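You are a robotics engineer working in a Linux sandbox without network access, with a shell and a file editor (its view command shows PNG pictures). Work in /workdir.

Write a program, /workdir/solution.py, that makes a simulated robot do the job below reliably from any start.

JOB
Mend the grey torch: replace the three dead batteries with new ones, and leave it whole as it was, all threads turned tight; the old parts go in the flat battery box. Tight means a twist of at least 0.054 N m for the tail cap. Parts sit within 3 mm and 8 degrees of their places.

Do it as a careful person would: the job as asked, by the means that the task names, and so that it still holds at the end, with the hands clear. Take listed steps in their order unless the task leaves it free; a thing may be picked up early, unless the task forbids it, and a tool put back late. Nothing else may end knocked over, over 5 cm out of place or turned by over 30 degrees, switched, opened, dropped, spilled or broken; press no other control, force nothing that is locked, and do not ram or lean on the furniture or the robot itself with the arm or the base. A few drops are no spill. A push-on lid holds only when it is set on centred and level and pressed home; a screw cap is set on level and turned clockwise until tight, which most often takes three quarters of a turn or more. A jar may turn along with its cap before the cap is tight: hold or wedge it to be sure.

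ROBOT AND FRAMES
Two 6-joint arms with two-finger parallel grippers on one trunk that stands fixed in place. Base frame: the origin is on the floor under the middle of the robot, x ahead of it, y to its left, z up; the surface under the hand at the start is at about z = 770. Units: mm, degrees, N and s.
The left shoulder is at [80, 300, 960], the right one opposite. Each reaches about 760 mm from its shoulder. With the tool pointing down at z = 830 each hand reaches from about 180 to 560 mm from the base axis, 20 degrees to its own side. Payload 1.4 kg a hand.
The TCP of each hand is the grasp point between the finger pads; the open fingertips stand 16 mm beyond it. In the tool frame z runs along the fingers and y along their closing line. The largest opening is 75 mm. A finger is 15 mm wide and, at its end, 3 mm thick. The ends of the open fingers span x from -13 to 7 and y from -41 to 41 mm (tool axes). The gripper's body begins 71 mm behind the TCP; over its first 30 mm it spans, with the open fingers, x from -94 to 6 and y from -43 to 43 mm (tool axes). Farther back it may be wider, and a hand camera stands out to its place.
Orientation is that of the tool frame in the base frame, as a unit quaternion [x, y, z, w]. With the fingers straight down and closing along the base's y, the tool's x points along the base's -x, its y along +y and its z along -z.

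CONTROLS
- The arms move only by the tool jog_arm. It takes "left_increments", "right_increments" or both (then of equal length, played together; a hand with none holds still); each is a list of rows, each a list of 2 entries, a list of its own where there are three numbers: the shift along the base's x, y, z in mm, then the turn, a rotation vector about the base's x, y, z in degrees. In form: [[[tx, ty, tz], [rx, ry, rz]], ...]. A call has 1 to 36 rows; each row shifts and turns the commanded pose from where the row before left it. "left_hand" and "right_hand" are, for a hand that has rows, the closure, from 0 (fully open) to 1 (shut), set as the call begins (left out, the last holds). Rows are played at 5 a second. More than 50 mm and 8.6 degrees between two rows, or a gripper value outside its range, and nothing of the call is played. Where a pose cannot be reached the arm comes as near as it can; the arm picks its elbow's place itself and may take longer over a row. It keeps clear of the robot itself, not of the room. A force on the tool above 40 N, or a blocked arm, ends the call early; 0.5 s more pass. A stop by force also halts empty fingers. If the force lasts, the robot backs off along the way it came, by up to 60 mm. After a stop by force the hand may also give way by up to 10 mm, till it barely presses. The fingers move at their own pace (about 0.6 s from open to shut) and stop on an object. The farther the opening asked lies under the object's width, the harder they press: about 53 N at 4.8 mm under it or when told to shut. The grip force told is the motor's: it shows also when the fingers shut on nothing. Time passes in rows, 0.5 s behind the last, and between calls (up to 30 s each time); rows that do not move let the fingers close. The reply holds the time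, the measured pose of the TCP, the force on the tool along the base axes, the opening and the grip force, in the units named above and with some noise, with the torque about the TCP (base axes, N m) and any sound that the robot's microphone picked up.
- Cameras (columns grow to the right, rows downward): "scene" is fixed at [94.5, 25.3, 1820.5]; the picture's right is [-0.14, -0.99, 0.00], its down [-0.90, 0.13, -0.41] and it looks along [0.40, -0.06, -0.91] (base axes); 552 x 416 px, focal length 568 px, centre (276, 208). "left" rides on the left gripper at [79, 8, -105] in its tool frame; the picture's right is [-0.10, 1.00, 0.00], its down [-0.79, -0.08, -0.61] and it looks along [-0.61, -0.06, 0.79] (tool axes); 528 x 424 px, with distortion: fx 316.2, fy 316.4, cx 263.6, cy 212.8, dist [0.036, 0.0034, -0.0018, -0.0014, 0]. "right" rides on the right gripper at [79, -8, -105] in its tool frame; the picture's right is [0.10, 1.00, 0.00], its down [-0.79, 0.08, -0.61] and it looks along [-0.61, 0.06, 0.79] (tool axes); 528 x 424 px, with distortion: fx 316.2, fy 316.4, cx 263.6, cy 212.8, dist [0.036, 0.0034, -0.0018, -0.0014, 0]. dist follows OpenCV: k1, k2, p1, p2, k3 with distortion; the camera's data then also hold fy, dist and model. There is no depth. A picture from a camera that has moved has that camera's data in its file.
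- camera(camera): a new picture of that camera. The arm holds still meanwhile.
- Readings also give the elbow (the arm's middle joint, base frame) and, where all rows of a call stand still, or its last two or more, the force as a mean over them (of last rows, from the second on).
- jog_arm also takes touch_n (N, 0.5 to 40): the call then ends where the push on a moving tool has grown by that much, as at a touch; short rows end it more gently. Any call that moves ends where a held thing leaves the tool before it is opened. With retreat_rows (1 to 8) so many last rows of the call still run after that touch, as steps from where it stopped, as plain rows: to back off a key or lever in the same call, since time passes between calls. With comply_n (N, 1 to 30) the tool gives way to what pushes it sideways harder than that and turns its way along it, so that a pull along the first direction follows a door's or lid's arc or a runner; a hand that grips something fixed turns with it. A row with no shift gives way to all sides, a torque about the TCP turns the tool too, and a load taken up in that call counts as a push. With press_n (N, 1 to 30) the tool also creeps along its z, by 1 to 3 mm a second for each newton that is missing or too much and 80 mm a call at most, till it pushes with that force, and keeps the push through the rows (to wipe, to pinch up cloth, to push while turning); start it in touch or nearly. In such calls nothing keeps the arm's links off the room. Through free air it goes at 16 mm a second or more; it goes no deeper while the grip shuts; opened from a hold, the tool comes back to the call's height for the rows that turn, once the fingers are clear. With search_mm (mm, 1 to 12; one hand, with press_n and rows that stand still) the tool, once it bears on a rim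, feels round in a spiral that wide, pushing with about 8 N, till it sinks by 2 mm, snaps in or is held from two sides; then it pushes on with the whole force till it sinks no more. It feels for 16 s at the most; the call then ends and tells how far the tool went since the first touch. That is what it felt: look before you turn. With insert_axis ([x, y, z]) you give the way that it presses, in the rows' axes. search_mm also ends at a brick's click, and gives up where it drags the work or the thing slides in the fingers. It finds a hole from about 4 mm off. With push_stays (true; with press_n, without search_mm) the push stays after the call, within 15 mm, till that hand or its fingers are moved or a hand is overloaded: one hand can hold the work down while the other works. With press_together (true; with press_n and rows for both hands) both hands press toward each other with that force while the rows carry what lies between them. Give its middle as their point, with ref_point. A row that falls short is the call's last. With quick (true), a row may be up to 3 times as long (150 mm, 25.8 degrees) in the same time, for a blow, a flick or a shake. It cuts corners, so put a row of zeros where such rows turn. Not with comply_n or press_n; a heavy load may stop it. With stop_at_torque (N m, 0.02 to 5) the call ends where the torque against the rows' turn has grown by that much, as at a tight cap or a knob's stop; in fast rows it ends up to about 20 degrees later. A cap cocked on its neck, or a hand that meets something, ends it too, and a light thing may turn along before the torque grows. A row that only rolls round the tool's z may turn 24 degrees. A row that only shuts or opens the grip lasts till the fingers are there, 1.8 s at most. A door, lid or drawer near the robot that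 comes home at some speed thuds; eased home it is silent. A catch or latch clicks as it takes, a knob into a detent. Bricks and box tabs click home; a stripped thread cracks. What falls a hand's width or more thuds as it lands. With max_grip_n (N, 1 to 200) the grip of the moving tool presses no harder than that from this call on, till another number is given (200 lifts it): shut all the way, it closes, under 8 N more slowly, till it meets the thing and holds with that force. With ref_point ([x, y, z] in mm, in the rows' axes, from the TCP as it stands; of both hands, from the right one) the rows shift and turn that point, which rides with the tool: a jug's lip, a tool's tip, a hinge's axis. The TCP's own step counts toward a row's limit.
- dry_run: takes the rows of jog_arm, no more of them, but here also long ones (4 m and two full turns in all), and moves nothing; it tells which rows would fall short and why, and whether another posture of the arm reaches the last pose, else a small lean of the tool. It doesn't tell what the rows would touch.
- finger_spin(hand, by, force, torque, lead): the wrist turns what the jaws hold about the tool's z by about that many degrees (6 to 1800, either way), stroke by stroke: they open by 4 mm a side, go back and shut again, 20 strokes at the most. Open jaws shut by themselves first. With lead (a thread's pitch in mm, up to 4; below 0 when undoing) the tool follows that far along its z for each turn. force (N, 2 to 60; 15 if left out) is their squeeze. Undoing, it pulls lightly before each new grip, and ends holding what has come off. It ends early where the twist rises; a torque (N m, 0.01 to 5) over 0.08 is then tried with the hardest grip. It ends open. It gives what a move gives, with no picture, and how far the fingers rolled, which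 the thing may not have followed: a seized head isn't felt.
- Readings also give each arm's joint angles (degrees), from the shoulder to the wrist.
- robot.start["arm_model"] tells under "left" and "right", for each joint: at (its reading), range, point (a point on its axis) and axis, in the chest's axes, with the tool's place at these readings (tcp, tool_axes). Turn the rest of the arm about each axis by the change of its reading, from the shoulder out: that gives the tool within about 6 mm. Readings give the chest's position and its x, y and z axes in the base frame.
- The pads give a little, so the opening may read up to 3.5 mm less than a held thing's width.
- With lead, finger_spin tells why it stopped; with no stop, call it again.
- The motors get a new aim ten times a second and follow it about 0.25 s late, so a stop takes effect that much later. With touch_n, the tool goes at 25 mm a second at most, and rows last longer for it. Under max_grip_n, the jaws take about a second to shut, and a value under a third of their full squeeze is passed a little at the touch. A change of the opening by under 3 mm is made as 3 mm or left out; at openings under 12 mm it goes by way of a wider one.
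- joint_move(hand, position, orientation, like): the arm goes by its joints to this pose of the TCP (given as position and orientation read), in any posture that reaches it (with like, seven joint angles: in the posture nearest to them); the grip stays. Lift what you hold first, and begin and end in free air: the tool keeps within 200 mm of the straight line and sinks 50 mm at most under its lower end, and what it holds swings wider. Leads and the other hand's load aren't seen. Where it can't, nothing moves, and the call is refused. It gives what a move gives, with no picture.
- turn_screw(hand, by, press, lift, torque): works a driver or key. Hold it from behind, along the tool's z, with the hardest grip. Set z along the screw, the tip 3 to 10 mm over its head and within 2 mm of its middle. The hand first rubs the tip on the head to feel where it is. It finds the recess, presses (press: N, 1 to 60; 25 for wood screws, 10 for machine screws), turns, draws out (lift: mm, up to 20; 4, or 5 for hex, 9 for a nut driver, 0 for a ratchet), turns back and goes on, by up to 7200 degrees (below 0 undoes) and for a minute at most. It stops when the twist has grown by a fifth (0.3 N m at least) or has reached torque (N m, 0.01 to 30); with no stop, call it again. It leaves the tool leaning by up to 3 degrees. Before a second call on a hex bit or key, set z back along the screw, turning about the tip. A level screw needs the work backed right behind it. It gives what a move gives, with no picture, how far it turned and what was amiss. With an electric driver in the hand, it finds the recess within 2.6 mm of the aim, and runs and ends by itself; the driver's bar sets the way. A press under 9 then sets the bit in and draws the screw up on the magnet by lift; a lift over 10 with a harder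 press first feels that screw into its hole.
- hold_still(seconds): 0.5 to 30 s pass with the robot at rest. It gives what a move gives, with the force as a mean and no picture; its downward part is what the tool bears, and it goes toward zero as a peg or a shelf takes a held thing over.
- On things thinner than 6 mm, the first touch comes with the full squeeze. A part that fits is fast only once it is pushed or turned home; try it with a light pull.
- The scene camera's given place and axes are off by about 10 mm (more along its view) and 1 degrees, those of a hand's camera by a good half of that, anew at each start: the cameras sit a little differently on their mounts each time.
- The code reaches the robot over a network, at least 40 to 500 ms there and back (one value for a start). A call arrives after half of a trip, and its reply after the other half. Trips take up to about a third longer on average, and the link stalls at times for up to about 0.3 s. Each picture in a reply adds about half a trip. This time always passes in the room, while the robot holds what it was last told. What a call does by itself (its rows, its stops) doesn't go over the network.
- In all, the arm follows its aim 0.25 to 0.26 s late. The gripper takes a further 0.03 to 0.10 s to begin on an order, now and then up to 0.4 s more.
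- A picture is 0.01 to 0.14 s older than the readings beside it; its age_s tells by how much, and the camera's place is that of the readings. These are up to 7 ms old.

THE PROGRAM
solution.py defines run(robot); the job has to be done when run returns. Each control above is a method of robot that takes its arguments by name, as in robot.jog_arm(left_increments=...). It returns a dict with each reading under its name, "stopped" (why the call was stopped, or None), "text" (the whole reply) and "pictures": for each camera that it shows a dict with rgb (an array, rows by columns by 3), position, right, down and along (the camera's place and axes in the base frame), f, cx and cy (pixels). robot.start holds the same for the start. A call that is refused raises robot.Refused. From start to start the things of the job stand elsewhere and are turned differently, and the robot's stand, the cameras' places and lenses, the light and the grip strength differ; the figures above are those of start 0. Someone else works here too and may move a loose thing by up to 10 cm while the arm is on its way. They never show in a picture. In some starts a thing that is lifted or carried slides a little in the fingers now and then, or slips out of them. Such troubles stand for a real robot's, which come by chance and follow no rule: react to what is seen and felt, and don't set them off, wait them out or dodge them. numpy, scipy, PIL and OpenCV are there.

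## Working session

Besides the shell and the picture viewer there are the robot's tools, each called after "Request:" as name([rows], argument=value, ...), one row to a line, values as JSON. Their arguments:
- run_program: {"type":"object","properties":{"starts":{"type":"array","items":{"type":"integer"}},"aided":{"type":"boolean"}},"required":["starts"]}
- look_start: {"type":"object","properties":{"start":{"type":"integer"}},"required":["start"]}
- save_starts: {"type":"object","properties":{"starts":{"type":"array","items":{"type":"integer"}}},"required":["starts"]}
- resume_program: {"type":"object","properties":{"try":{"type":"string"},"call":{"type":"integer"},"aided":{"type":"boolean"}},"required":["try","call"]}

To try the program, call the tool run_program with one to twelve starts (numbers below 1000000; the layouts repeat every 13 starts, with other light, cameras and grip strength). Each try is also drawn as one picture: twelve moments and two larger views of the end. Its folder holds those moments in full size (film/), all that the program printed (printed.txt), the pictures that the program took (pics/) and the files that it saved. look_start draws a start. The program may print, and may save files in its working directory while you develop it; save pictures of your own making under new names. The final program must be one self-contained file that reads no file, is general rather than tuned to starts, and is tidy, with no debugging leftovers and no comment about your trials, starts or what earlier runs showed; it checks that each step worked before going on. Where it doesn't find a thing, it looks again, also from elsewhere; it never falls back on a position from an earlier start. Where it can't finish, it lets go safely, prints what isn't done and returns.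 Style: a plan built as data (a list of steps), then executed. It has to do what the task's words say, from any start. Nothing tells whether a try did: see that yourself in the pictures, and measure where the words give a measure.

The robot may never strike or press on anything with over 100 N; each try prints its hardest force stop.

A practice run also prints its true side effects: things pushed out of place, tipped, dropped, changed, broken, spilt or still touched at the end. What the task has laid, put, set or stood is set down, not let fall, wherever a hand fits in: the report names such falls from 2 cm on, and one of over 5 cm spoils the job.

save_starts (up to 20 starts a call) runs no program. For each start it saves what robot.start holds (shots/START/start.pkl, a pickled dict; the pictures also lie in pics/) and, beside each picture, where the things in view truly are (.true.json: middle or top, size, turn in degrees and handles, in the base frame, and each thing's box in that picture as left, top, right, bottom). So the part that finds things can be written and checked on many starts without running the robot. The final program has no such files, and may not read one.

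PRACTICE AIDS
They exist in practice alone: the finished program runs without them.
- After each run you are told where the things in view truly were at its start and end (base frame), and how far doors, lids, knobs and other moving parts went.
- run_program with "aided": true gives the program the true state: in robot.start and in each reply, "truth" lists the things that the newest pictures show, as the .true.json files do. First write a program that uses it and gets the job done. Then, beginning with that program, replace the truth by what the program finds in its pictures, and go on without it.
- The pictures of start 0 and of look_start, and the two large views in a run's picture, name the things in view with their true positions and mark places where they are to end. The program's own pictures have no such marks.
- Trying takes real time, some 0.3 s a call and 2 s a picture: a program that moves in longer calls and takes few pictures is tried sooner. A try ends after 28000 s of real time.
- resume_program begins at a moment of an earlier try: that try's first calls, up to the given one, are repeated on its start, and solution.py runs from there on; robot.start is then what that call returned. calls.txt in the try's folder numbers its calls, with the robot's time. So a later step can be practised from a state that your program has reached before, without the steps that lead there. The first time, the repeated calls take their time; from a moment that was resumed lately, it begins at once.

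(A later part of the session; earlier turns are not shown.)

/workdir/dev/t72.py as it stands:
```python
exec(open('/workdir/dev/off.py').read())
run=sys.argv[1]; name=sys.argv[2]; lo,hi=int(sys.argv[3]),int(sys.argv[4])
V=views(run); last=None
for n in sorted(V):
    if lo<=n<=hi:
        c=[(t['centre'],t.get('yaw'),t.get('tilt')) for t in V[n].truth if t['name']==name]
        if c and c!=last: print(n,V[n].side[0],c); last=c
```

```bash
cd /workdir; cat src/64_handling.py src/55_things.py
```

```text
    # -- finding things

    def look_at(self, arm, target, way, distance):
        """A picture of a place, taken as nearly along a given way as may be."""
        def eye(across, along, roll, far):
            gaze = np.stack([across, along, -np.ones_like(roll)], -1)
            return back(frame(target, gaze, heading(roll)), far) @ inv(GAZE)

        def lay_out(*values):
            tool = eye(*values)
            height = carry(tool, TIP * EZ)[:, 2] - self.room.top
            return (angle((tool @ GAZE)[:, :3, 2], way) / 8 + np.abs(values[3] - distance) / 50
                    + shortfall(height, distance - 170, distance - 165)), [{arm: tool}]

        goal = eye(*self.choose([(-1, 1.5), (-1.2, 1.2), (-150, 150), (distance, distance + 90)],
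                                lay_out, None, None, "look"))
        self.make_way(arm.other, goal, back(goal, -80))
        self.travel(arm, goal)
        return arm.look()

    def scan(self, arm, target, distance=310):
        """Pictures of a part of the table from three sides."""
        if arm.load is None and arm.width < 70:
            arm.jaws(75)
        target = np.r_[target[:2], self.room.top]
        outward = azimuth(target - arm.pivots[0])
        return [self.look_at(arm, target, heading(outward + side, -68), distance)
                for side in (-85, 0, 85)]

    def fit_resting(self, thing, guess, views, spread=4.0):
        upright = abs(guess[2, 2]) > 0.7
        about = frame(guess[:3, 3], EZ, guess[:3, 0 if upright else 2])
        turns = [0.3, 0.3, 0] if upright else [0, 1, spread]
        return fit_shape(thing.shape, guess, [spread, spread, 1.5] + turns, views, about)

    def spot(self, thing, views):
        """Search pictures for a resting thing, and note its place if it is there."""
        allowed = (MAP[..., 0] > self.room.edge) & self.room.before_card(MAP)
        for each in self.things:
            if each is not thing and each.holder is None:
                allowed &= norm((MAP - each.at[:3, 3])[..., :2]) > 9
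        shape, top, guesses = thing.shape, self.room.top, []
        length = shape.high - shape.low
        if shape in (TORCH_SHAPE, CAP_SHAPE):
            guesses = [(back(where, shape.high), match) for where, match
                       in sightings(views, power_symbol, (9, 9), top + length, allowed, 3)]
        for where, match in sightings(views, thing.likeness, (length, 2 * shape.radius),
                                      top + shape.radius, allowed, 2):
            guesses += [(back(frame(where[:3, 3], way * where[:3, 0], EZ),
                              (shape.low + shape.high) / 2), match) for way in (1, -1)]
        fits = [self.fit_resting(thing, guess, views) for guess, match in guesses if match > 0.2]
        print("  spot", thing.name, [round(float(m), 2) for _, m in guesses], [(w[:3, 3].round(), round(float(s), 2)) for w, s in fits])  #D
        axis = EZ
        if thing.at is not None:               # it has most likely not gone far, nor turned round
            axis = thing.at[:3, 2]
            fits = [(where, strength - norm((where - thing.at)[:2, 3]) / 3000)
                    for where, strength in fits]
        where, strength = max(fits, key=lambda fit: fit[1] + 0.1 * fit[0][:3, 2] @ axis,
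                              default=(None, 0))
        found = strength > (CELL_FOUND if shape in (DEAD_SHAPE, FRESH_SHAPE) else FOUND)
        if found:
            thing.seen_at(where)
        return found

    def find(self, thing):
        """Look for a resting thing where it was last, and then all over the table."""
        places = [] if thing.at is None else [thing.at[:2, 3]]
        for place in places + [(380, 200), (400, 20), (400, -160), (400, 370)]:
            arm = max(self.arms, key=lambda arm: arm.sign * place[1] + 200 * (arm.load is None))
            try:
                views = self.scan(arm, place)
            except Trouble:
                views = self.scan(arm.other, place)
            if self.spot(thing, views):
                thing.doubt = 360
                return
        raise Lost(thing)

    def fit_held(self, thing, guess, views):
        """A thing slides and swivels between the fingers. One picture tells its distance
        poorly, so the likeliest place on the ray is taken."""
        def fit(slide, swivel):
            start = pivot @ spin(swivel * EY) @ inv(pivot) @ back(guess, slide)
            where, strength = fit_shape(thing.shape, start, np.r_[shifts, turns], views, pivot)
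            ray = unit(where[:3, 3] - views[0].camera[:3, 3])
            way, miss = np.array([ray, (where - start)[:3, 3]]) @ tool[:3, :3] / shifts
            return moved(where, -ray * (way @ miss) / (way @ way)), strength

        def best(slides, swivels):
            return max(itertools.starmap(fit, grid(slides, swivels)), key=lambda each: each[1])

        lengthwise, tool = np.abs(thing.grip[:3, 2]), thing.holder.at
        own, pivot = views[0].side == thing.holder.side, back(tool, -8)
        shifts = np.hypot([2, 1, 1.5] if own else 2.5, 3.5 * lengthwise * (1 - EY))
        turns = [1, 3, 1] * (1 - lengthwise)
        near = best([0], [0, 10, 20] if own and thing.grasp is BY_BARREL else [0])
        if near[1] < 0.45 and thing.grasp in (BY_WAIST, FOR_TURNING):
            far = best(range(-12, 13, 6), range(-20, 21, 10))
        elif near[1] < 0.45 and own and thing.grasp is BY_TAIL:
            far = best([-4, 0, 4], range(-60, 61, 8))
        else:
            return near
        return far if far[1] > max(near[1] + 0.1, 0.38) else near

    def measure(self, thing, view, needed=True):
        """Correct a thing's pose from a picture in which it should be about where expected.
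        Returns how strongly it shows there."""
        if thing.holder is None:
            fit, guess, least = self.fit_resting, thing.at, FOUND * 0.8
        else:
            fit, guess, least = self.fit_held, thing.holder.at @ thing.squared(), FOUND / 2
        own = thing.holder is not None and thing.holder.side == view.side
        by_ends = thing.holder is not None and thing.grasp is BY_ENDS
        turned, doubt, shift = 0, 0, np.zeros(3)
        if thing.shape.fins:
            doubt = np.hypot(thing.doubt, 1.5 if by_ends and not own else 5)
            turned, doubt, shift = fit_turn(thing.shape, guess, doubt, view,
                                            own and by_ends and thing.rolled)
        where, strength = moved(guess, shift) @ twirl(turned), 1
        if not (own and by_ends):              # that grasp leaves nothing else in doubt
            where, strength = fit(thing, where, [view])
        print("  measure", TAP.n, view.side[0], thing.name, gap(where, thing.at).round(1), round(float(strength), 2), *([f"turn {turned:.0f}+-{doubt:.0f} err", TAP.phase(where)] if doubt else []))  #D
        if strength > least:
            thing.seen_at(where)
            thing.doubt = doubt
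            if thing.holder is not None:
                thing.grip = thing.sighted if own else thing.grip @ twirl(turned)
        elif needed:
            raise Lost(thing)
        return strength * (strength > least)

    def measure_both(self, *points):
        """Find how a point of the left hand's load stands to one of the right hand's load.
        Each camera counts for little along its own line of sight. Returns the last picture."""
        def places():
            return np.array([carry(arm.load.at, point) for arm, point in zip(self.arms, points)])

        spans, weights = [np.subtract(*places())], [np.eye(3) / 3 ** 2]
        for view in self.left.look(), self.right.look():
            strength = min([self.measure(arm.load, view, needed=False) for arm in self.arms])
            if strength:
                rays, blur = unit(places() - view.camera[:3, 3]), max(0.6, 0.2 / strength ** 2)
                spans.append(np.subtract(*places()))
                weights.append(inv(blur ** 2 * np.eye(3) + 3 ** 2 * rays.T @ rays))
        span = inv(sum(weights)) @ sum(map(np.dot, weights, spans))
        work = self.right.load
        print("  both", *[(s @ work.at[:3, :3]).round(1) for s in spans + [span]])  #D
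        work.seen_at(moved(work.at, np.subtract(*places()) - span))
        return view

    # -- taking and leaving things

    def close_in(self, arm, thing, goal, within, distances=(55, 30, 0)):
        """Bring the open fingers around a thing by sight; goal() is the pose for that.
        Returns the last picture."""
        self.travel(arm, back(goal(), distances[0]))
        self.measure(thing, arm.look())
        for here, there in zip(distances, distances[1:]):
            arm.settle(back(goal(), here), 6 if there else 4)
            arm.go(back(goal(), there), 3, pace=10)
            view = arm.look()
            self.measure(thing, view)
        arm.settle(goal(), within)
        return view

    def grip(self, arm, thing, grasp):
        if abs(arm.jaws(0, grasp.force) - grasp.width) > 3:
            print("  grip", arm.width)  #D
            arm.jaws(grasp.opening)
            arm.back_off(40)
            raise Trouble(f"the {arm.side} hand got no proper hold of the {thing.name}")
        print("  grip", TAP.n, thing.name, arm.width)  #D
        thing.grasp = grasp

    def choose_grip(self, arm, thing, grasp, cost):
        """The swivel and share with which to lift a thing; cost(where, tool) rates the grips."""
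        def lay_out(swivel, share):
            tool = aim(thing.at, grasp.grip(share), swivel)
            return (cost(thing.at, tool) + angle((tool + tool @ GAZE)[:, :3, 2], -EZ) / 40
                    + tips_above(table, tool, grasp.opening),
                    [{arm: each} for each in (tool, back(tool, 55), raised(tool, 40))])

        table = min(self.room.top, thing.at[2, 3] - thing.shape.radius)
        return self.choose([(-180, 180), (0, 1)], lay_out, grasp.opening, [thing],
                           f"pick up the {thing.name}")

    def pick(self, arm, thing, grasp, cost=no_cost):
        """Lift a resting thing."""
        def goal():
            return aim(thing.at, grasp.grip(share), swivel)

        swivel, share = self.choose_grip(arm, thing, grasp, cost)
        self.make_way(arm.other, goal(), back(goal(), 70))
        arm.jaws(grasp.opening)
        self.close_in(arm, thing, goal, grasp.within)
        if norm((goal() - arm.at)[:3, 3]) > 6:
            raise Trouble(f"the {arm.side} hand does not get to the {thing.name}")
        self.grip(arm, thing, grasp)
        if grasp is BY_MIDDLE and arm.width < grasp.width - 0.25:   # only the very tips have it
            arm.jaws(grasp.width + 6)
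            thing.place = raised(thing.place, -1.5)
            arm.settle(goal(), grasp.within)
            self.grip(arm, thing, grasp)
        thing.pass_to(arm)
        arm.go(raised(arm.at, 40), pace=6)

    def put_down(self, arm, cost=no_cost):
        """Set an arm's load, if any, on bare table. cost(where) tells which spots are best."""
        def lay_out(x, y, rise, bearing, swivel, share):
            where = placed(x, y, height, bearing, 90 * upright)
            tool = aim(raised(where, np.maximum(rise, 0)), thing.grip, swivel)
            later = aim(where, next_grasp.grip(share), swivel * upright)
            return (cost(where) + self.crowding(thing, where) + 5 * np.abs(tool[:, 2, 1])
                    + tips_above(self.room.top - 2, tool, arm.width + 12) + np.maximum(rise, 0),
                    [{arm: each} for each in (tool, back(tool, 55), raised(tool, 40))]
                    + [{thing.taker: later}, {thing.taker: back(later, 55)}])

        thing = arm.load
        if thing is None:
            return
        upright = thing.usual in UPRIGHT and bool(thing.grip[2, 2] < -0.55)
        next_grasp = FOR_RIGHTING if thing.usual is BY_CAP and not upright else thing.usual
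        height = self.room.top + (-thing.shape.low if upright else thing.shape.radius)
        x, y, rise, bearing, swivel, _ = self.choose(
            [(self.room.edge, 520), (-220, 420), (-20, 10), (-180, 180),
             (-180, 180) if upright else (-12, 12), (0, 1)],
            lay_out, thing.usual.opening, [thing], f"set down the {thing.name}")
        where = placed(x, y, height + max(rise, 0), bearing, 90 * upright)
        self.set_down(arm, aim(where, thing.grip, swivel))

    def crowding(self, thing, where):
        """A cost for leaving a thing near others, or where it may roll off the table."""
        balls = place_balls(where, thing.shape.balls)
        gaps = [(self.room.leeway(balls[..., :3]) - balls[..., 3]).min(-1)]
        gaps += [ball_gap(balls, place_balls(each.at, each.shape.balls)) - 8
                 for each in self.things if each is not thing and each.holder is None]
        brink = np.maximum(self.room.edge + 110 - where[:, 0, 3], 0) / 60
        return shortfall(np.min(gaps, 0), 8, 40) + brink + np.abs(where[:, 1, 2])

    def set_down(self, arm, goal):
        """Lower the load to the tool pose goal. The fingers first fence it in till it is still."""
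        thing = arm.load
        self.make_way(arm.other, goal, back(goal, 70))
        self.travel(arm, raised(goal, 35))
        where = goal @ thing.grip
        self.check_grip(arm)
        goal = where @ inv(thing.grip)
        arm.go(raised(goal, 5), 1.5, pace=8)
        arm.settle(raised(goal, 0.5), 0.8, tries=5)
        thing.pass_to(None)
        width = arm.width
        arm.jaws(width + 5)
        arm.play([], 6)
        arm.jaws(min(width + 16, 75))
        arm.back_off(50)
        self.measure(thing, arm.look())

    def check_grip(self, arm):
        """Look how the load lies in the fingers."""
        self.measure(arm.load, arm.look(), needed=False)

    def meet(self, thing, poses, what, cost=no_cost, slope=(-70, 70), tilts=(0,)):
        """Take a held thing to where the other hand can work on it, also after some tilts.

        poses(where, swivel, share) lists the poses that this hand has to take if the thing is
        at where. swivel and share are free to choose; the best ones are returned."""
        def holding(x, y, z, bearing, elevation, swivel, tilt=0):
            return aim(placed(x, y, z, bearing, elevation + tilt), thing.grip, swivel)

        def lay_out(*values):
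            tools = [holding(*values[:6], tilt) for tilt in tilts]
            moments = [{arm: tool, arm.other: other} for tool in tools
                       for other in poses(tool @ thing.grip, *values[6:])]
            (tool, other), where = moments[0].values(), tools[0] @ thing.grip
            moments += [{arm: each[arm], arm.other: back(each[arm.other], 55)}
                        for each in (moments[0], moments[len(moments) // len(tilts) - 1])]
            backhanded = 6 * np.maximum(arm.other.sign * other[:, 1, 2], 0)
            return (self.room.peril(where[:, :3, 3]) + backhanded + cost(where, other),
                    moments + [{arm: back(tool, 45)}])

        arm = thing.holder
        ranges = [(max(self.room.edge, 220), 440), (-120, 140), (850, 1000), (-180, 180), slope,
                  (-100, 100), (-180, 180), (0, 1)]
        try:
            values = self.choose(ranges, lay_out, 45, [each.load for each in self.arms], what)
        except OutOfReach:
            if thing.grasp is thing.usual:     # it has shifted in the fingers, and is taken afresh
                self.put_down(arm)
            raise
        tool = holding(*values[:6])
        self.make_way(arm.other, tool)
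        self.travel(arm, tool)
        arm.settle(tool, 2)
        self.check_grip(arm)
        return values[6:]

    def hand_over(self, thing, grasp, cost=no_cost):
        def poses(where, swivel, share):
            return [aim(where, grasp.grip(share), swivel)]

        def cramped(where, tool):
            room = finger_gap((tool, grasp.width, grasp.opening),
                              (where @ inv(thing.grip), giver.width, giver.width + 20))
            return cost(where, tool) + np.maximum(3 - room, 0) ** 2 / 2

        giver, taker = thing.holder, thing.holder.other
        choice = self.meet(thing, poses, f"hand over the {thing.name}", cramped)
        taker.jaws(grasp.opening)
        self.close_in(taker, thing, lambda: poses(thing.at, *choice)[0], grasp.within)
        self.grip(taker, thing, grasp)
        thing.pass_to(taker)
        self.let_go(giver)

    def let_go(self, arm):
        """Leave a thing to the other hand."""
        self.relax()
        arm.jaws(min(arm.width + 20, 75))
        arm.back_off(45)

    def bring_near(self, thing, arm):
        """Lift a thing in whatever way it allows, and set it down where it is easy to take."""
        def cost(where, tool):
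            return 9 * (1 + (inv(tool) @ where)[:, 2, 2]) * (usual in UPRIGHT)

        shape, usual = thing.shape, thing.usual
        anyhow = Grasp((shape.low + shape.high) / 2, TIP - shape.radius / 2, [(-180, 180)],
                       usual.opening - min(self.squeeze, 7), usual.width, usual.force)
        for helper in arm, arm.other:
            with suppress(OutOfReach):
                self.choose_grip(helper, thing, anyhow, cost)
                self.put_down(helper)
                self.pick(helper, thing, anyhow, cost)
                return self.put_down(helper)

    def hold(self, arm, thing, grasp, cost=no_cost):
        """See to it that an arm has a thing in a certain grasp."""
        if arm.load is thing and thing.grasp is grasp:
            return
        self.put_down(arm)
        if thing.holder is not None:
            return self.hand_over(thing, grasp, cost)
        try:
            self.pick(arm, thing, grasp, cost)
        except OutOfReach:
            self.bring_near(thing, arm)
            raise

    def recover(self, trouble):
        """Part the hands, and look for what has slipped from them or is not where it was."""
        for arm in self.arms:
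            arm.anchor()
        if self.room is None:
            return
        self.squeeze += 4 * isinstance(trouble, OutOfReach)
        if isinstance(trouble, Lost) and trouble.thing in self.things and not trouble.thing.holder:
            self.missing.add(trouble.thing)
        self.left.held_width = self.right.held_width = 0
        self.relax()
        for arm in self.arms:
            if arm.load is not None and arm.width < 4:
                self.missing.add(arm.load)
                arm.load.pass_to(None)
        for arm in sorted(self.arms, key=lambda arm: arm.load is not None):
            if arm.load is None:
                arm.jaws(min(arm.width + 6, 75))
            if self.clearance({arm: arm.true_q[None], arm.other: arm.other.true_q}) < 12:
                if arm.load is not None and arm.other.load is None:
                    arm.go(raised(arm.at, 40), pace=8)
                else:
                    arm.back_off(45)
        for arm in self.arms:
            if arm.load is not None and arm.width < arm.load.grasp.width - 5:
                self.put_down(arm)
            arm.held_width = arm.width
        for thing in list(self.missing):
            self.find(thing)
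            self.missing.remove(thing)


# ---------------------------------------------------------------- the things of the job

class Thing:
    """A loose part. Its z axis points to the torch's tail, or to a cell's plus end.

    likeness tells how to spot it. It is always set down so that the arm taker can lift it
    again with the grasp usual."""

    def __init__(self, name, shape, likeness, taker, usual):
        self.name, self.shape, self.likeness = name, shape, likeness
        self.taker, self.usual = taker, usual
        self.place = None                  # its pose, while it rests
        self.holder = self.grasp = None    # the arm that holds it, and how
        self.grip = None                   # its pose in that arm's tool,
        self.sighted = None                # and the same as the other hand last saw it
        self.doubt = 360                   # how far it may be turned about its axis unseen
        self.rolled = False                # whether it has ever been left free to roll
        self.spills = False                # whether its z axis must never point down

    @property
    def at(self):
        return self.place if self.holder is None else self.holder.at @ self.sighted

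    def seen_at(self, where):
        self.place = where
        if self.holder is not None:
            self.sighted = inv(self.holder.at) @ where

    def squared(self):
        """Its grip, centred and squared as the fingers make it."""
        axis = self.grip[:3, 2]
        axis = axis * (EY if abs(axis[1]) > 0.7 else 1 - EY)
        return frame(self.grip[:3, 3] * (1 - EY), axis, self.grip[:3, 0])

    def pass_to(self, arm):
        """Note that an arm, or none, holds it from now on."""
        self.place = self.at
        if self.holder is not None:
            self.holder.load = None
        self.holder = arm
        if arm is not None:
            arm.load, arm.held_width, self.grip = self, arm.width, inv(arm.at) @ self.place
            self.grip = self.sighted = self.squared()
        self.doubt, self.rolled = np.hypot(self.doubt, 12 if arm else 60), self.rolled or not arm


class Grasp:
    """A way to hold a round thing, at any turn about its axis.

    The point of the axis at the height along lies depth beyond the TCP. At a pitch of 0 the
    axis points along the tool's x, and at 90 to the wrist; pitches holds the ranges allowed."""

    def __init__(self, along, depth, pitches, opening, width, force, within=0.8):
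        self.along, self.depth, self.pitches = along, depth, np.array(pitches, float)
        self.opening, self.width, self.force, self.within = opening, width, force, within

    def pitch(self, share):
        index, rest = np.divmod(np.minimum(share, 0.999) * len(self.pitches), 1)
        low, high = self.pitches[np.int_(index)].T
        return low + rest * (high - low)

    def grip(self, share):
        """The thing's pose in the tool; share (0 to 1) picks one of the pitches."""
        return back(frame([-0.4, 0, self.depth], heading(0, -self.pitch(share)), EY), self.along)


class EndGrasp(Grasp):
    """A grasp with a finger on each end."""

    def grip(self, share):
        return frame([-1.5, 0, self.depth], heading(self.pitch(share)), EZ)


class EitherWay(Grasp):
    """A grasp for a thing whose ends are alike: along counts toward the camera's side."""

    def grip(self, share):
        return back(super().grip(share), -2 * self.along * (self.pitch(share) > 90))


def twirl(degrees):
    return spin(np.multiply.outer(degrees, EZ))


def placed(x, y, z, bearing, elevation):
    """A round thing's pose, given by its place and the heading of its axis."""
    place = np.stack(np.broadcast_arrays(x, y, z), -1)
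    return frame(place, heading(bearing, elevation), heading(bearing + 90))


def aim(where, grip, swivel):
    """The tool's pose for a grip on a round thing. The swivel about the thing's axis is
    counted from where the fingers point down or, at an upright thing, ahead."""
    around = frame(where[..., :3, 3], where[..., :3, 2],
                   np.where(np.abs(where[..., 2:3, 2]) > 0.95, EX, -EZ))
    return around @ twirl(swivel - azimuth(grip[..., 2, :3] + 0.2 * grip[..., 0, :3])) @ inv(grip)


def facing(grip):
    """The same grip on a round thing, but with its x axis toward the wrist."""
    return frame(grip[..., :3, 3], grip[..., :3, 2], -EZ)


def raised(a, height):
    return pose(np.multiply.outer(height, EZ)) @ a


END_OVER_END = spin(180 * EX)
BY_TAIL = Grasp(43, 0, [(40, 95)], 56, 27.5, 45, within=1)
BY_BARREL = Grasp(10, 7, [(-8, -8)], 50, 27.5, 50, within=1)
BY_CAP = Grasp(3.5, TIP, [(90, 90)], 46, 27.5, 30)
FOR_RIGHTING = Grasp(0, 9, [(42, 50), (130, 138)], 46, 27.5, 30)
BY_ENDS = EndGrasp(0, 7, [(90, 90), (-90, -90)], 72, 52.8, 45)
BY_WAIST = Grasp(6, 6.5, [(180, 180)], 42, 20.5, 45, within=1)
FOR_TURNING = EitherWay(6, 6.5, [(0, 0), (180, 180)], 42, 20.5, 45, within=1)
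BY_TOP = Grasp(8, 13.5, [(25, 37), (143, 155)], 28, 9.4, 30)
BY_MIDDLE = Grasp(-7, 13.6, [(0, 0), (180, 180)], 24, 9, 50)
BY_NEAR_END = EitherWay(12, 13.5, [(20, 30), (200, 210)], 24, 9.4, 30)
BY_FAR_END = EitherWay(-12, 13.5, [(12, 26), (192, 206)], 24, 9.4, 30)
FROM_SLOT = Grasp(0, 15, [(0, 0), (180, 180)], 15, 8.6, 200)
UPRIGHT = (BY_TAIL, BY_CAP)                # the grasps for things that stand
```

```bash
cd /workdir; sed -n '/mark.*screw the tail cap tight/,$p' runs/052_start99/log.txt | grep -v "^    T\|^      \[" | cut -c1-190 | head -90
```

```text
== mark 1060 t=1731 screw the tail cap tight 18:41 319 MB
  choose hand over the torch [380.62 -43.46 854.01 111.48  18.3  -21.27  41.07   0.67] 1.26
  measure 1065 r torch [ 2.6  0.4 -2.9  2.2  0.9  0.2] 0.42
  measure 1068 l torch [-2.8 -1.3  1.1 -0.9  0.3 -1.5] 0.45
  measure 1072 l torch [ 0.6  1.2  1.8 -1.5 -1.1  1.1] 0.5
  measure 1075 l torch [-0.1 -0.  -0.3  0.4  0.2  0.1] 0.55
  grip 1079 torch 28.2
  measure 1083 l torch [ 12.8   6.   19.4 -19.2 -13.1  17.7] 0.65
  choose hold the torch aside [378.85 400.   870.   -50.85] 1.86
== mark 1085 t=1778 free the right hand 18:43 319 MB
  choose look [  0.03  -0.4   76.55 310.15] 0.27
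  choose look [  0.41  -0.01  98.4  310.  ] 0.2
  choose look [  0.04   0.4   50.18 310.  ] 0.19
box [ 516.  -308.   809.5] 0.8102691298958817 [ 517.31 -307.82  806.75] 0.5299169321204384
== mark 1092 t=1791 find the flat battery box 18:44 319 MB
  choose pick up the dead cell [-0.01  0.  ] 1.8
  measure 1095 r dead cell [-0.9  0.4 -0.3  0.   0.2 -0.1] 0.79
  measure 1097 r dead cell [1.1 0.7 0.  0.  0.3 0.3] 0.72
  measure 1102 r dead cell [ 0.1  0.3 -0.2  0.   0.3  0.3] 0.53
  grip 1108 dead cell 9.2
  measure 1110 r dead cell [ 0.  0.  0. -0.  0. -0.] 0.0
  choose reach into the box [ -0.   -11.79  -3.7  -16.22] 2.07
  room [10.4  2.7]
  measure 1112 r dead cell [-0.  0.  0. -0.  0.  0.] 0.0
  box 1112 [-1.6 -1.2 -0.2  0.  -0.4 -0.1] 0.5594730770838662
  measure 1116 r dead cell [-0. -0. -0. -0.  0. -0.] 0.0
  box 1116 [ 0.5 -0.2 -0.3  0.1 -0.1 -0.2] 0.5461866577117631
== mark 1127 t=1847 box dead cell 1 18:48 723 MB
  choose pick up the dead cell [0. 0.] 1.44
  measure 1130 r dead cell [-0.7  0.3 -0.5 -0.   0.3 -0.2] 0.83
  measure 1132 r dead cell [ 0.5  0.5 -0.3 -0.   0.3 -0. ] 0.76
  measure 1134 r dead cell [-0.2  0.6 -0.3  0.   0.3  1.5] 0.51
  grip 1140 dead cell 9.0
  measure 1142 r dead cell [ 0. -0.  0.  0. -0.  0.] 0.0
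  choose reach into the box [ -1.22 -14.15  35.    21.29] 5.88
  room [6.4 1.9]
  measure 1144 r dead cell [ 0.  0.  0. -0. -0. -0.] 0.0
  box 1144 [ 0.5 -1.   0.8 -0.3 -0.   0.2] 0.568581689041318
  measure 1146 r dead cell [ 0.  0.  0.  0. -0.  0.] 0.0
  box 1146 [ 0.2  0.1  0.3 -0.2  0.  -0. ] 0.6429371870043826
== mark 1156 t=1894 box dead cell 2 18:51 733 MB
  choose pick up the dead cell [1.35 0.  ] 0.82
  measure 1159 r dead cell [ 1.1  0.5 -0.3 -0.2 -0.3 -0.1] 1.06
  measure 1163 r dead cell [-0.3  1.   0.  -0.  -0.1  0.1] 1.08
  measure 1166 r dead cell [-0.9 -3.4  0.  -0.  -0.  -0.3] 0.93
  grip 1168 dead cell 9.2
  measure 1170 r dead cell [ 0.6 -0.7 -0.2 -0.2 -0.3 -0.1] 0.91
  choose reach into the box [ -0.27 -10.75   0.23  22.92] 2.62
  room [9.8 2.6]
  measure 1173 r dead cell [-0.5 -0.6 -0.   0.  -0.2  0.1] 0.64
  box 1173 [-1.6  0.9  0.1 -0.1  0.2 -0.2] 0.5657890180489707
  measure 1175 r dead cell [ 0.1 -0.   0.   0.  -0.1  0.1] 0.64
  box 1175 [ 0.1 -0.3  0.  -0.1  0.2 -0.2] 0.5682424518381155
== mark 1187 t=1943 box dead cell 3 18:54 733 MB
  measure 1188 l torch [-1.2 -3.6 -0.6 -1.2  0.2  0.1] 0.55
  choose set down the torch [284.6  166.81 -16.64  21.93 -92.14   0.55] 0.45
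  measure 1190 l torch [-0.2  1.5 -1.   1.7 -0.1  0. ] 0.41
  unsettled 1199 [-0.53  0.81  0.29 -0.11 -0.24  0.12]
  measure 1204 l torch [-0.2  3.  -0.1  0.2 -0.4 -0. ] 0.17
stand the torch up in its place: the torch is not where it should be
  TROUBLE 1204 ['carry_out', 'stand_torch', 'put_down', 'set_down', 'measure']
  choose look [ -0.17  -0.36 -82.74 310.  ] 0.11
  choose look [   0.35   -0.2  -121.12  310.  ] 0.16
  choose look [   0.24    0.32 -126.58  310.  ] 0.28
  spot torch [0.24, 0.23, 0.19, 0.72, 0.72, 0.55, 0.55] [(array([319., 173., 823.]), 0.07), (array([196., 251., 819.]), 0.02), (array([286., 189., 783.]), 0.56), (array([286., 186., 783.]), 
  choose pick up the torch [0.05 0.  ] 115.52
    cost [111.81] [0.1 0. ]
  choose pick up the torch [-0.05  0.89] 4.38
  choose pick up the torch [-0.47  0.89] 4.38
  measure 1219 l torch [-0.2  0.8  1.1  0.2 -0.   0. ] 0.74
  measure 1221 l torch [-0.2 -0.1  0.1  0.3 -0.   0.1] 0.78
  measure 1223 l torch [ 0.2 -0.2 -0.7  0.3 -0.   0.2] 0.84
  grip 1227 torch 28.2
  choose set down the torch [369.34 420.    -8.08  54.66  77.82   0.16] 0.31
  measure 1230 l torch [-0.2  0.3  0.2 -1.7  0.6 -0.1] 0.88
  measure 1243 l torch [ 2.2  5.3 -1.8  0.1  0.3  0. ] 0.7
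stand the torch up in its place: there is no room or reach to pick up the torch
  TROUBLE 1243 ['carry_out', 'stand_torch', 'take_tail', 'hold', 'pick', 'choose_grip', 'choose']
  choose pick up the torch [-43.09   0.67] 0.27
  measure 1251 l torch [-1.1 -3.3 -0.6 -0.2  0.   0. ] 0.56
  measure 1253 l torch [-0.3  0.3 -1.2 -0.1 -0.1 -0. ] 0.49
  measure 1255 l torch [ 0.9 -0.8  1.7  0.2 -0.   0. ] 0.44
  grip 1259 torch 28.2
  measure 1261 l torch [ 0.5  0.  -0.1 -0.4  0.1 -0.1] 0.56
  choose set down the torch [ 283.54  167.06  -17.52   79.18 -109.17    0.15] 0.83
  measure 1263 l torch [ 0.2  1.1  1.4  1.1 -0.5 -0.1] 0.62
  measure 1272 l torch [-0.6 -0.1  0.9 -0.   0.1 -0. ] 0.63
== mark 1272 t=2072 stand the torch up in its place 18:56 733 MB
== mark 1276 t=2083 take the hands clear 18:56 733 MB
== mark 1276 t=2083 end 18:56 733 MB
```

```bash
cd /workdir; python3 dev/t72.py 052_start99 torch 1060 1280 | cut -c1-150 | head -70; cat sv.py | head -30
```

```text
1065 r [([383.0, -46.0, 859.0], -14.0, 72)]
1068 l [([383.0, -45.0, 859.0], -14.0, 72)]
1072 l [([383.0, -45.0, 860.0], -14.0, 72)]
1083 l [([382.0, -44.0, 859.0], -15.0, 71)]
1088 r [([393.0, 380.0, 867.0], 111.0, 29)]
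1092 r [([393.0, 380.0, 866.0], 111.0, 29)]
1095 r [([392.0, 380.0, 866.0], 111.0, 30)]
1110 r [([392.0, 380.0, 865.0], 112.0, 30)]
1112 r [([391.0, 380.0, 865.0], 112.0, 30)]
1124 r [([391.0, 379.0, 865.0], 112.0, 30)]
1130 r [([391.0, 379.0, 864.0], 112.0, 30)]
1190 l [([290.0, 152.0, 856.0], 69.0, 27)]
1204 l [([291.0, 189.0, 786.0], -7.0, 91)]
1230 l [([370.0, 422.0, 854.0], 48.0, 2)]
1243 l [([374.0, 423.0, 822.0], 49.0, 0)]
1261 l [([371.0, 422.0, 859.0], 49.0, 1)]
1263 l [([285.0, 169.0, 859.0], -18.0, 1)]
1272 l [([286.0, 169.0, 822.0], -18.0, 0)]
#!/usr/bin/env python3
# sv.py run [size scale cols] n...   views of a run -> v/a.png (size 0 = whole)
exec(open('/workdir/dev/off.py').read())
sheet([np.zeros((8,8,3))]); V=views(sys.argv[1]); size,sc,cols=int(sys.argv[2]),float(sys.argv[3]),int(sys.argv[4]); K=sorted(V); ns=[]
for a in sys.argv[5:] or [':']:
    if ':' in a: ns+=eval(f'K[{a}]')
    elif '..' in a: lo,hi=map(int,a.split('..')); ns+=[k for k in K if lo<=k<=hi]
    else: ns.append(int(a))
sheet([crop(V[n],None,size,sc) if size else cv2.resize(V[n].rgb,None,fx=sc,fy=sc,interpolation=cv2.INTER_AREA) for n in ns],cols,labels=[f'{n}{V[n].side[0]}' for n in ns])
```

```bash
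cd /workdir; cat dev/off.py | head -60; ./sv.py 052_start99 0 1 3 1075 1083 1188 1190 1261 1263
```

```text
# offline access to the solution's source
import glob,pickle,sys,time,os,json
exec(''.join(open(f).read() for f in sorted(glob.glob('/workdir/src/*.py'))))
np.set_printoptions(precision=2,suppress=True,linewidth=200)
def oldviews(d):
    log=pickle.load(open(f'/workdir/runs/{d}/log.pkl','rb')); st=log[0][2]; A={h:Arm(None,st,h) for h in('left','right')}; V=[]
    for n,kw,r in log:
        if 'left_position' in r:
            for a in A.values(): a.read(r)
        if n=='camera' and kw['camera']!='scene': V.append(View(r['pictures'][kw['camera']],A[kw['camera']]))
    return list(A.values()),V
exec(open('/workdir/dev/harness.py').read())
def rdir(d): return sorted(glob.glob('/workdir/runs/'+('*' if d=='last' else d+'*' if len(d)==3 else d)))[-1]
def views(d):
    V={}; h=open(rdir(d)+'/views.pkl','rb')
    while h.peek(1): V.update(Up(h).load())
    return V
def state(d,n=None):
    d=rdir(d).split('/')[-1]
    fs=sorted(glob.glob(f'/workdir/runs/{d}/state_*.pkl'),key=lambda f:int(f.split('_')[-1][:-4])); return refresh(load(fs[-1] if n is None else f'/workdir/runs/{d}/state_{n}.pkl'))
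def sheet(ims,cols=3,out='a',labels=None,gam=.6):
    h=max(i.shape[0] for i in ims); w=max(i.shape[1] for i in ims); W=np.zeros((h*-(-len(ims)//cols),w*min(cols,len(ims)),3),np.uint8)
    for k,i in enumerate(ims):
        i=np.ascontiguousarray((255*(np.clip(i if i.ndim==3 else np.dstack([i]*3),0,255)/255)**gam).astype(np.uint8))
        if labels is not None: cv2.putText(i,str(labels[k]),(2,12),0,.45,(255,255,0))
        W[h*(k//cols):,w*(k%cols):][:i.shape[0],:i.shape[1]]=i
    cv2.imwrite(f'/workdir/v/{out}.png',W[:,:,::-1])
def crop(v,at=None,size=180,sc=2,pts=(),im=None):
    c=v.project(v.tool[:3,3] if at is None else np.array(at,float)); o=np.round(c-size/2)
    i=cv2.warpAffine(v.rgb if im is None else im,np.array([[sc,0,-o[0]*sc],[0,sc,-o[1]*sc]],float),(int(size*sc),)*2,flags=cv2.INTER_CUBIC)
    for P,col in zip(pts,((0,255,0),(0,255,255),(255,0,255),(255,255,0))*9):
        for p in (v.project(np.reshape(P,(-1,3)))-o)*sc: cv2.circle(i,tuple(int(x) for x in np.round(p)),1,col,-1) if np.size(P)<30 else cv2.circle(i,tuple(int(x) for x in np.round(p)),0,col,-1)
    return i
def plot(*ys,w=500,h=300,x=None,step=None):
    im=np.full((h,w,3),255,np.uint8); lo,hi=min(np.min(y) for y in ys),max(np.max(y) for y in ys)+1e-9
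    Y=lambda y:h-8-(np.array(y)-lo)/(hi-lo)*(h-16); step=step or 10**np.round(np.log10((hi-lo)/5))
    for g in np.arange(np.ceil(lo/step),hi/step)*step: cv2.line(im,(0,int(Y(g))),(w,int(Y(g))),(215,)*3); cv2.putText(im,f'{g:.4g}',(0,int(Y(g))),0,.35,(0,0,0))
    for y,c in zip(ys,((255,0,0),(0,0,255),(0,150,0),(200,0,200),(0,170,170),(0,0,0))*9):
        X=np.arange(len(y)) if x is None else np.array(x); P=np.c_[(X-X.min())/np.ptp(X)*(w-40)+35,Y(y)]; cv2.polylines(im,[(P*16).astype(np.int32)],False,c,1,cv2.LINE_AA,4)
    return im
def cyl(c,ax,r,hs,step=6):
    F=frame(c,ax,[.1,.2,1]); return carry(F,[r*heading(a)+h*EZ for a in range(0,360,step) for h in hs])
def over(shape,T,v,size=140,sc=3.5): return crop(v,T[:3,3],size,sc,[Outline(shape,T,v,2).points])
```

View /workdir/v/a.png

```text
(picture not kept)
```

```bash
cd /workdir; sed -n 60,187p src/45_shapes.py
```

```text
            ways = heading(side) + np.linspace(-0.75, 0.75, 48)[:, None] * heading(side + 90)
            for inset, depth, paint in (0, 0.5, "red"), (0, 0.5, None), (2.3, 0.5, None), (1, self.size[2], None):
                result += pieces(ways * (self.size / 2 - inset) - depth * EZ, heading(side), paint)
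        for where, shape in self.contents:
            result += [(carry(where, points), where[:3, :3] @ outward, paint)
                       for points, outward, paint in shape.edges(carry(inv(where), eye))]
        return result


class Shape:
    """A thing made of rods along its z axis: (x, y, radius, lower end, upper end, paint).
    Rings (radius, height, paint) are marks on it, and fins are given by their azimuth."""

    def __init__(self, *rods, rings=(), fins=()):
        self.rods, self.rings, self.fins = rods, rings, fins
        self.radius = max(rod[2] for rod in rods)
        self.low, self.high = min(rod[3] for rod in rods), max(rod[4] for rod in rods)
        inset = min(0.7 * self.radius, (self.high - self.low) / 2)
        self.balls = grid([0], [0], np.linspace(self.low + inset, self.high - inset, 4),
                          [self.radius])

    def holds(self, points):
        inside = np.zeros(points.shape[:-1], bool)
        for x, y, radius, low, high, _ in self.rods:
            inside |= ((norm(points[..., :2] - (x, y)) < radius - 0.2)
                       & (points[..., 2] > low + 0.1) & (points[..., 2] < high - 0.1))
        for fin in self.fins:
            local = points @ turn(EZ * fin) - FIN[0] / 2 * EX
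            inside |= (np.abs(local) < FIN / 2 - 0.05).all(-1)
        return inside

    def edges(self, eye):
        """Short pieces of the outline as seen from eye: points, outward ways and paint."""
        def along(low, high):
            return np.linspace(low + 0.5, high - 0.5, 6 * round((high - low) / 7))[:, None] * EZ

        result = []
        for x, y, radius, low, high, paint in self.rods:
            middle = np.array([x, y, 0])
            facing = azimuth(eye - middle)
            half = np.degrees(np.arccos(min(1, radius / norm((eye - middle)[:2]))))
            for way in heading(facing - half), heading(facing + half):
                result += pieces(middle + radius * way + along(low, high), way, paint)
            ways = heading(facing + (np.linspace(-60, 60, 18) if radius < 6 else np.r_[0:360:5]))
            for end, way in (low, -EZ), (high, EZ):
                result += pieces(middle + radius * ways + end * EZ, way, paint)
        for radius, height, paint in self.rings:
            ways = heading(np.r_[0:360:5 if radius > 6 else 10])
            result += pieces(radius * ways + height * EZ, ways, paint)
        for fin, side in itertools.product(self.fins, (-1, 1)):
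            way = side * heading(fin + 90)
            result += pieces(FIN[0] * heading(fin) + FIN[1] / 2 * way + along(-22, 22), way, None)
        return result


class Outline:
    """A shape's visible edges in one view, and how the picture looks across each of them."""

    def __init__(self, shape, where, view, reach):
        eye = carry(inv(where), view.camera[:3, 3])
        points, outward, paints = map(np.array, zip(*shape.edges(eye)))
        ends = points[:, [0, 2, 5], None]
        sight = ends + unit(eye - ends) * np.r_[0.6:25:0.6, 25:100:2][:, None]
        hidden = shape.holds(sight) | in_the_way(carry(where, sight), view, shape)
        pixels = view.project(carry(where, points))
        seen = ~hidden.any((1, 2)) & (sample(view.free, pixels) > 0).all(1)
        self.view, self.points, pixels = view, carry(where, points[seen]), pixels[seen]
        normals = unit(pixels[:, -1] - pixels[:, 0])[:, ::-1] * [1, -1]
        beyond = view.project(carry(where, points[seen, 2] + outward[seen])) - pixels[:, 2]
        self.normals = normals * np.where((beyond * normals).sum(1) < 0, -1, 1)[:, None]
        steps = np.arange(-4 * reach - 4, 4 * reach + 5) / 4
        across = pixels[:, :, None] + steps[:, None] * self.normals[:, None, None]
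        colours = sample(np.exp(view.tone - view.ground), across).mean(1)
        level = gaussian_filter1d(colours.mean(2), 20)[:, 4:-4, None]
        drop = (colours[:, :-8] - colours[:, 8:]) / level
        contrast = norm(drop) / 0.2 + (paints[seen] == "olive")[:, None] * np.clip(
            drop @ [-25, 25, 0], 0, 1)
        for paint, weights in PAINTS.items():
            contrast = np.where((paints[seen] == paint)[:, None], np.maximum(drop @ weights, 0),
                                contrast)
        ridge = -gaussian_filter1d(drop.sum(2), 2, order=1) * 20
        self.scores = np.log1p(np.where((paints[seen] == "line")[:, None], np.maximum(ridge, 0),
                                        contrast))

    def slopes(self, about):
        """By how many pixels each piece moves for a step along and about the axes of a pose."""
        middles = self.points.mean(1)
        nudges = np.array([about @ moved(np.eye(4), step) @ inv(about) for step in np.eye(6) / 10])
        shifts = self.view.project(carry(nudges, middles)) - self.view.project(middles)
        return 10 * (shifts * self.normals).sum(2)


def fit_shape(shape, guess, spread, views, about=None):
    """The pose near guess at which the shape's outline suits the views best.

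    spread tells how far off the guess may be, along and about the axes of a pose. Returns
    the pose and by how much the edges there stand out."""
    def rate(steps):
        columns = np.float32(4 * (steps @ slopes + reach))
        rows = np.broadcast_to(np.arange(len(table), dtype=np.float32), columns.shape).copy()
        edges = cv2.remap(table, columns, rows, cv2.INTER_LINEAR).sum(1)
        return edges - 0.5 * norm(steps + total) ** 2

    spread, random = np.array(spread, float), np.random.default_rng(0)
    about = pose(guess[:3, 3]) if about is None else about
    where, total = guess, np.zeros(6)
    for reach, count, blurs in (48, 15000, (2.5, 1.6, 1)), (16, 0, (1.5, 1, 0.6, 0.3)):
        outlines = [Outline(shape, where, view, reach) for view in views]
        scores = np.vstack([outline.scores for outline in outlines])
        if len(scores) < 6:
            return guess, 0.0
        scores -= scores.mean(1, keepdims=True)
        slopes = np.hstack([outline.slopes(about) for outline in outlines]) * spread[:, None]
        steps = np.vstack([np.zeros((100, 6)), random.normal(size=(count, 6))])
        for blur in blurs:
            table = np.float32(gaussian_filter1d(scores, 4 * blur))
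            scatter = inv(slopes @ slopes.T / len(table) / (0.5 * blur) ** 2 + 5 / blur * np.eye(6))
            for _ in range(3):
                best = steps[np.argsort(-rate(steps))[:100]]
                tries = random.multivariate_normal(np.zeros(6), scatter, (20, 100)) + best
                steps = np.vstack([best, *tries])
        step = steps[np.argsort(-rate(steps))[:1 if count else 20]].mean(0)
        strength = rate(step[None])[0] / len(table)
        change = about @ moved(np.eye(4), step * spread) @ inv(about)
        where, about, total = change @ where, change @ about, total + step
    return where, strength
```

```bash
cd /workdir; ls -t dev | head -12 | tr '\n' ' '; echo; grep -l "BY_TAIL" dev/t*.py; for f in runs/05[012]_start*/log.txt; do echo -n "${f:5:11}: "; sed -n '/mark.*screw the tail cap tight/,$p' $f | sed -n '/grip .* torch/,$p' | grep "measure .* l torch" | head -4 | awk '{printf "%s ", $NF}'; echo; done
```

```text
t102.py t101.py t100.py t99.py t98.py t97.py t66b.py t96.py t95.py t94.py t93.py t92.py 
050_start65: 0.58 0.58 0.46 0.73 
050_start66: 0.55 0.63 0.62 0.59 
050_start67: 0.61 0.59 0.77 0.74 
050_start69: 0.6 0.65 0.72 0.62 
050_start70: 
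050_start71: 
050_start72: 
050_start73: 0.63 0.63 0.61 0.74 
050_start76: 
050_start77: 0.4 0.49 0.44 0.47 
051_start78: 
051_start80: 0.49 0.49 0.67 0.66 
051_start81: 0.64 0.63 0.6 0.71 
051_start83: 0.47 0.71 0.63 0.68 
051_start84: 0.6 0.71 0.67 0.61 
051_start85: 0.65 
051_start86: 0.51 0.49 0.65 0.68 
051_start87: 0.61 0.72 0.62 0.86 
051_start88: 0.65 0.27 0.16 0.18 
051_start89: 0.46 0.65 0.62 0.7 
052_start90: 0.67 0.59 0.57 0.56 
052_start91: 0.47 0.58 0.61 0.48 
052_start92: 0.67 0.74 0.62 0.68 
052_start93: 0.63 0.59 0.55 0.64 
052_start94: 0.64 0.59 0.64 0.67 
052_start95: 0.75 0.69 0.59 0.78 
052_start96: 0.55 0.43 0.57 0.58 
052_start97: 0.76 0.67 0.67 0.71 
052_start98: 0.44 0.62 0.61 0.65 
052_start99: 0.65 0.55 0.41 0.17 
```

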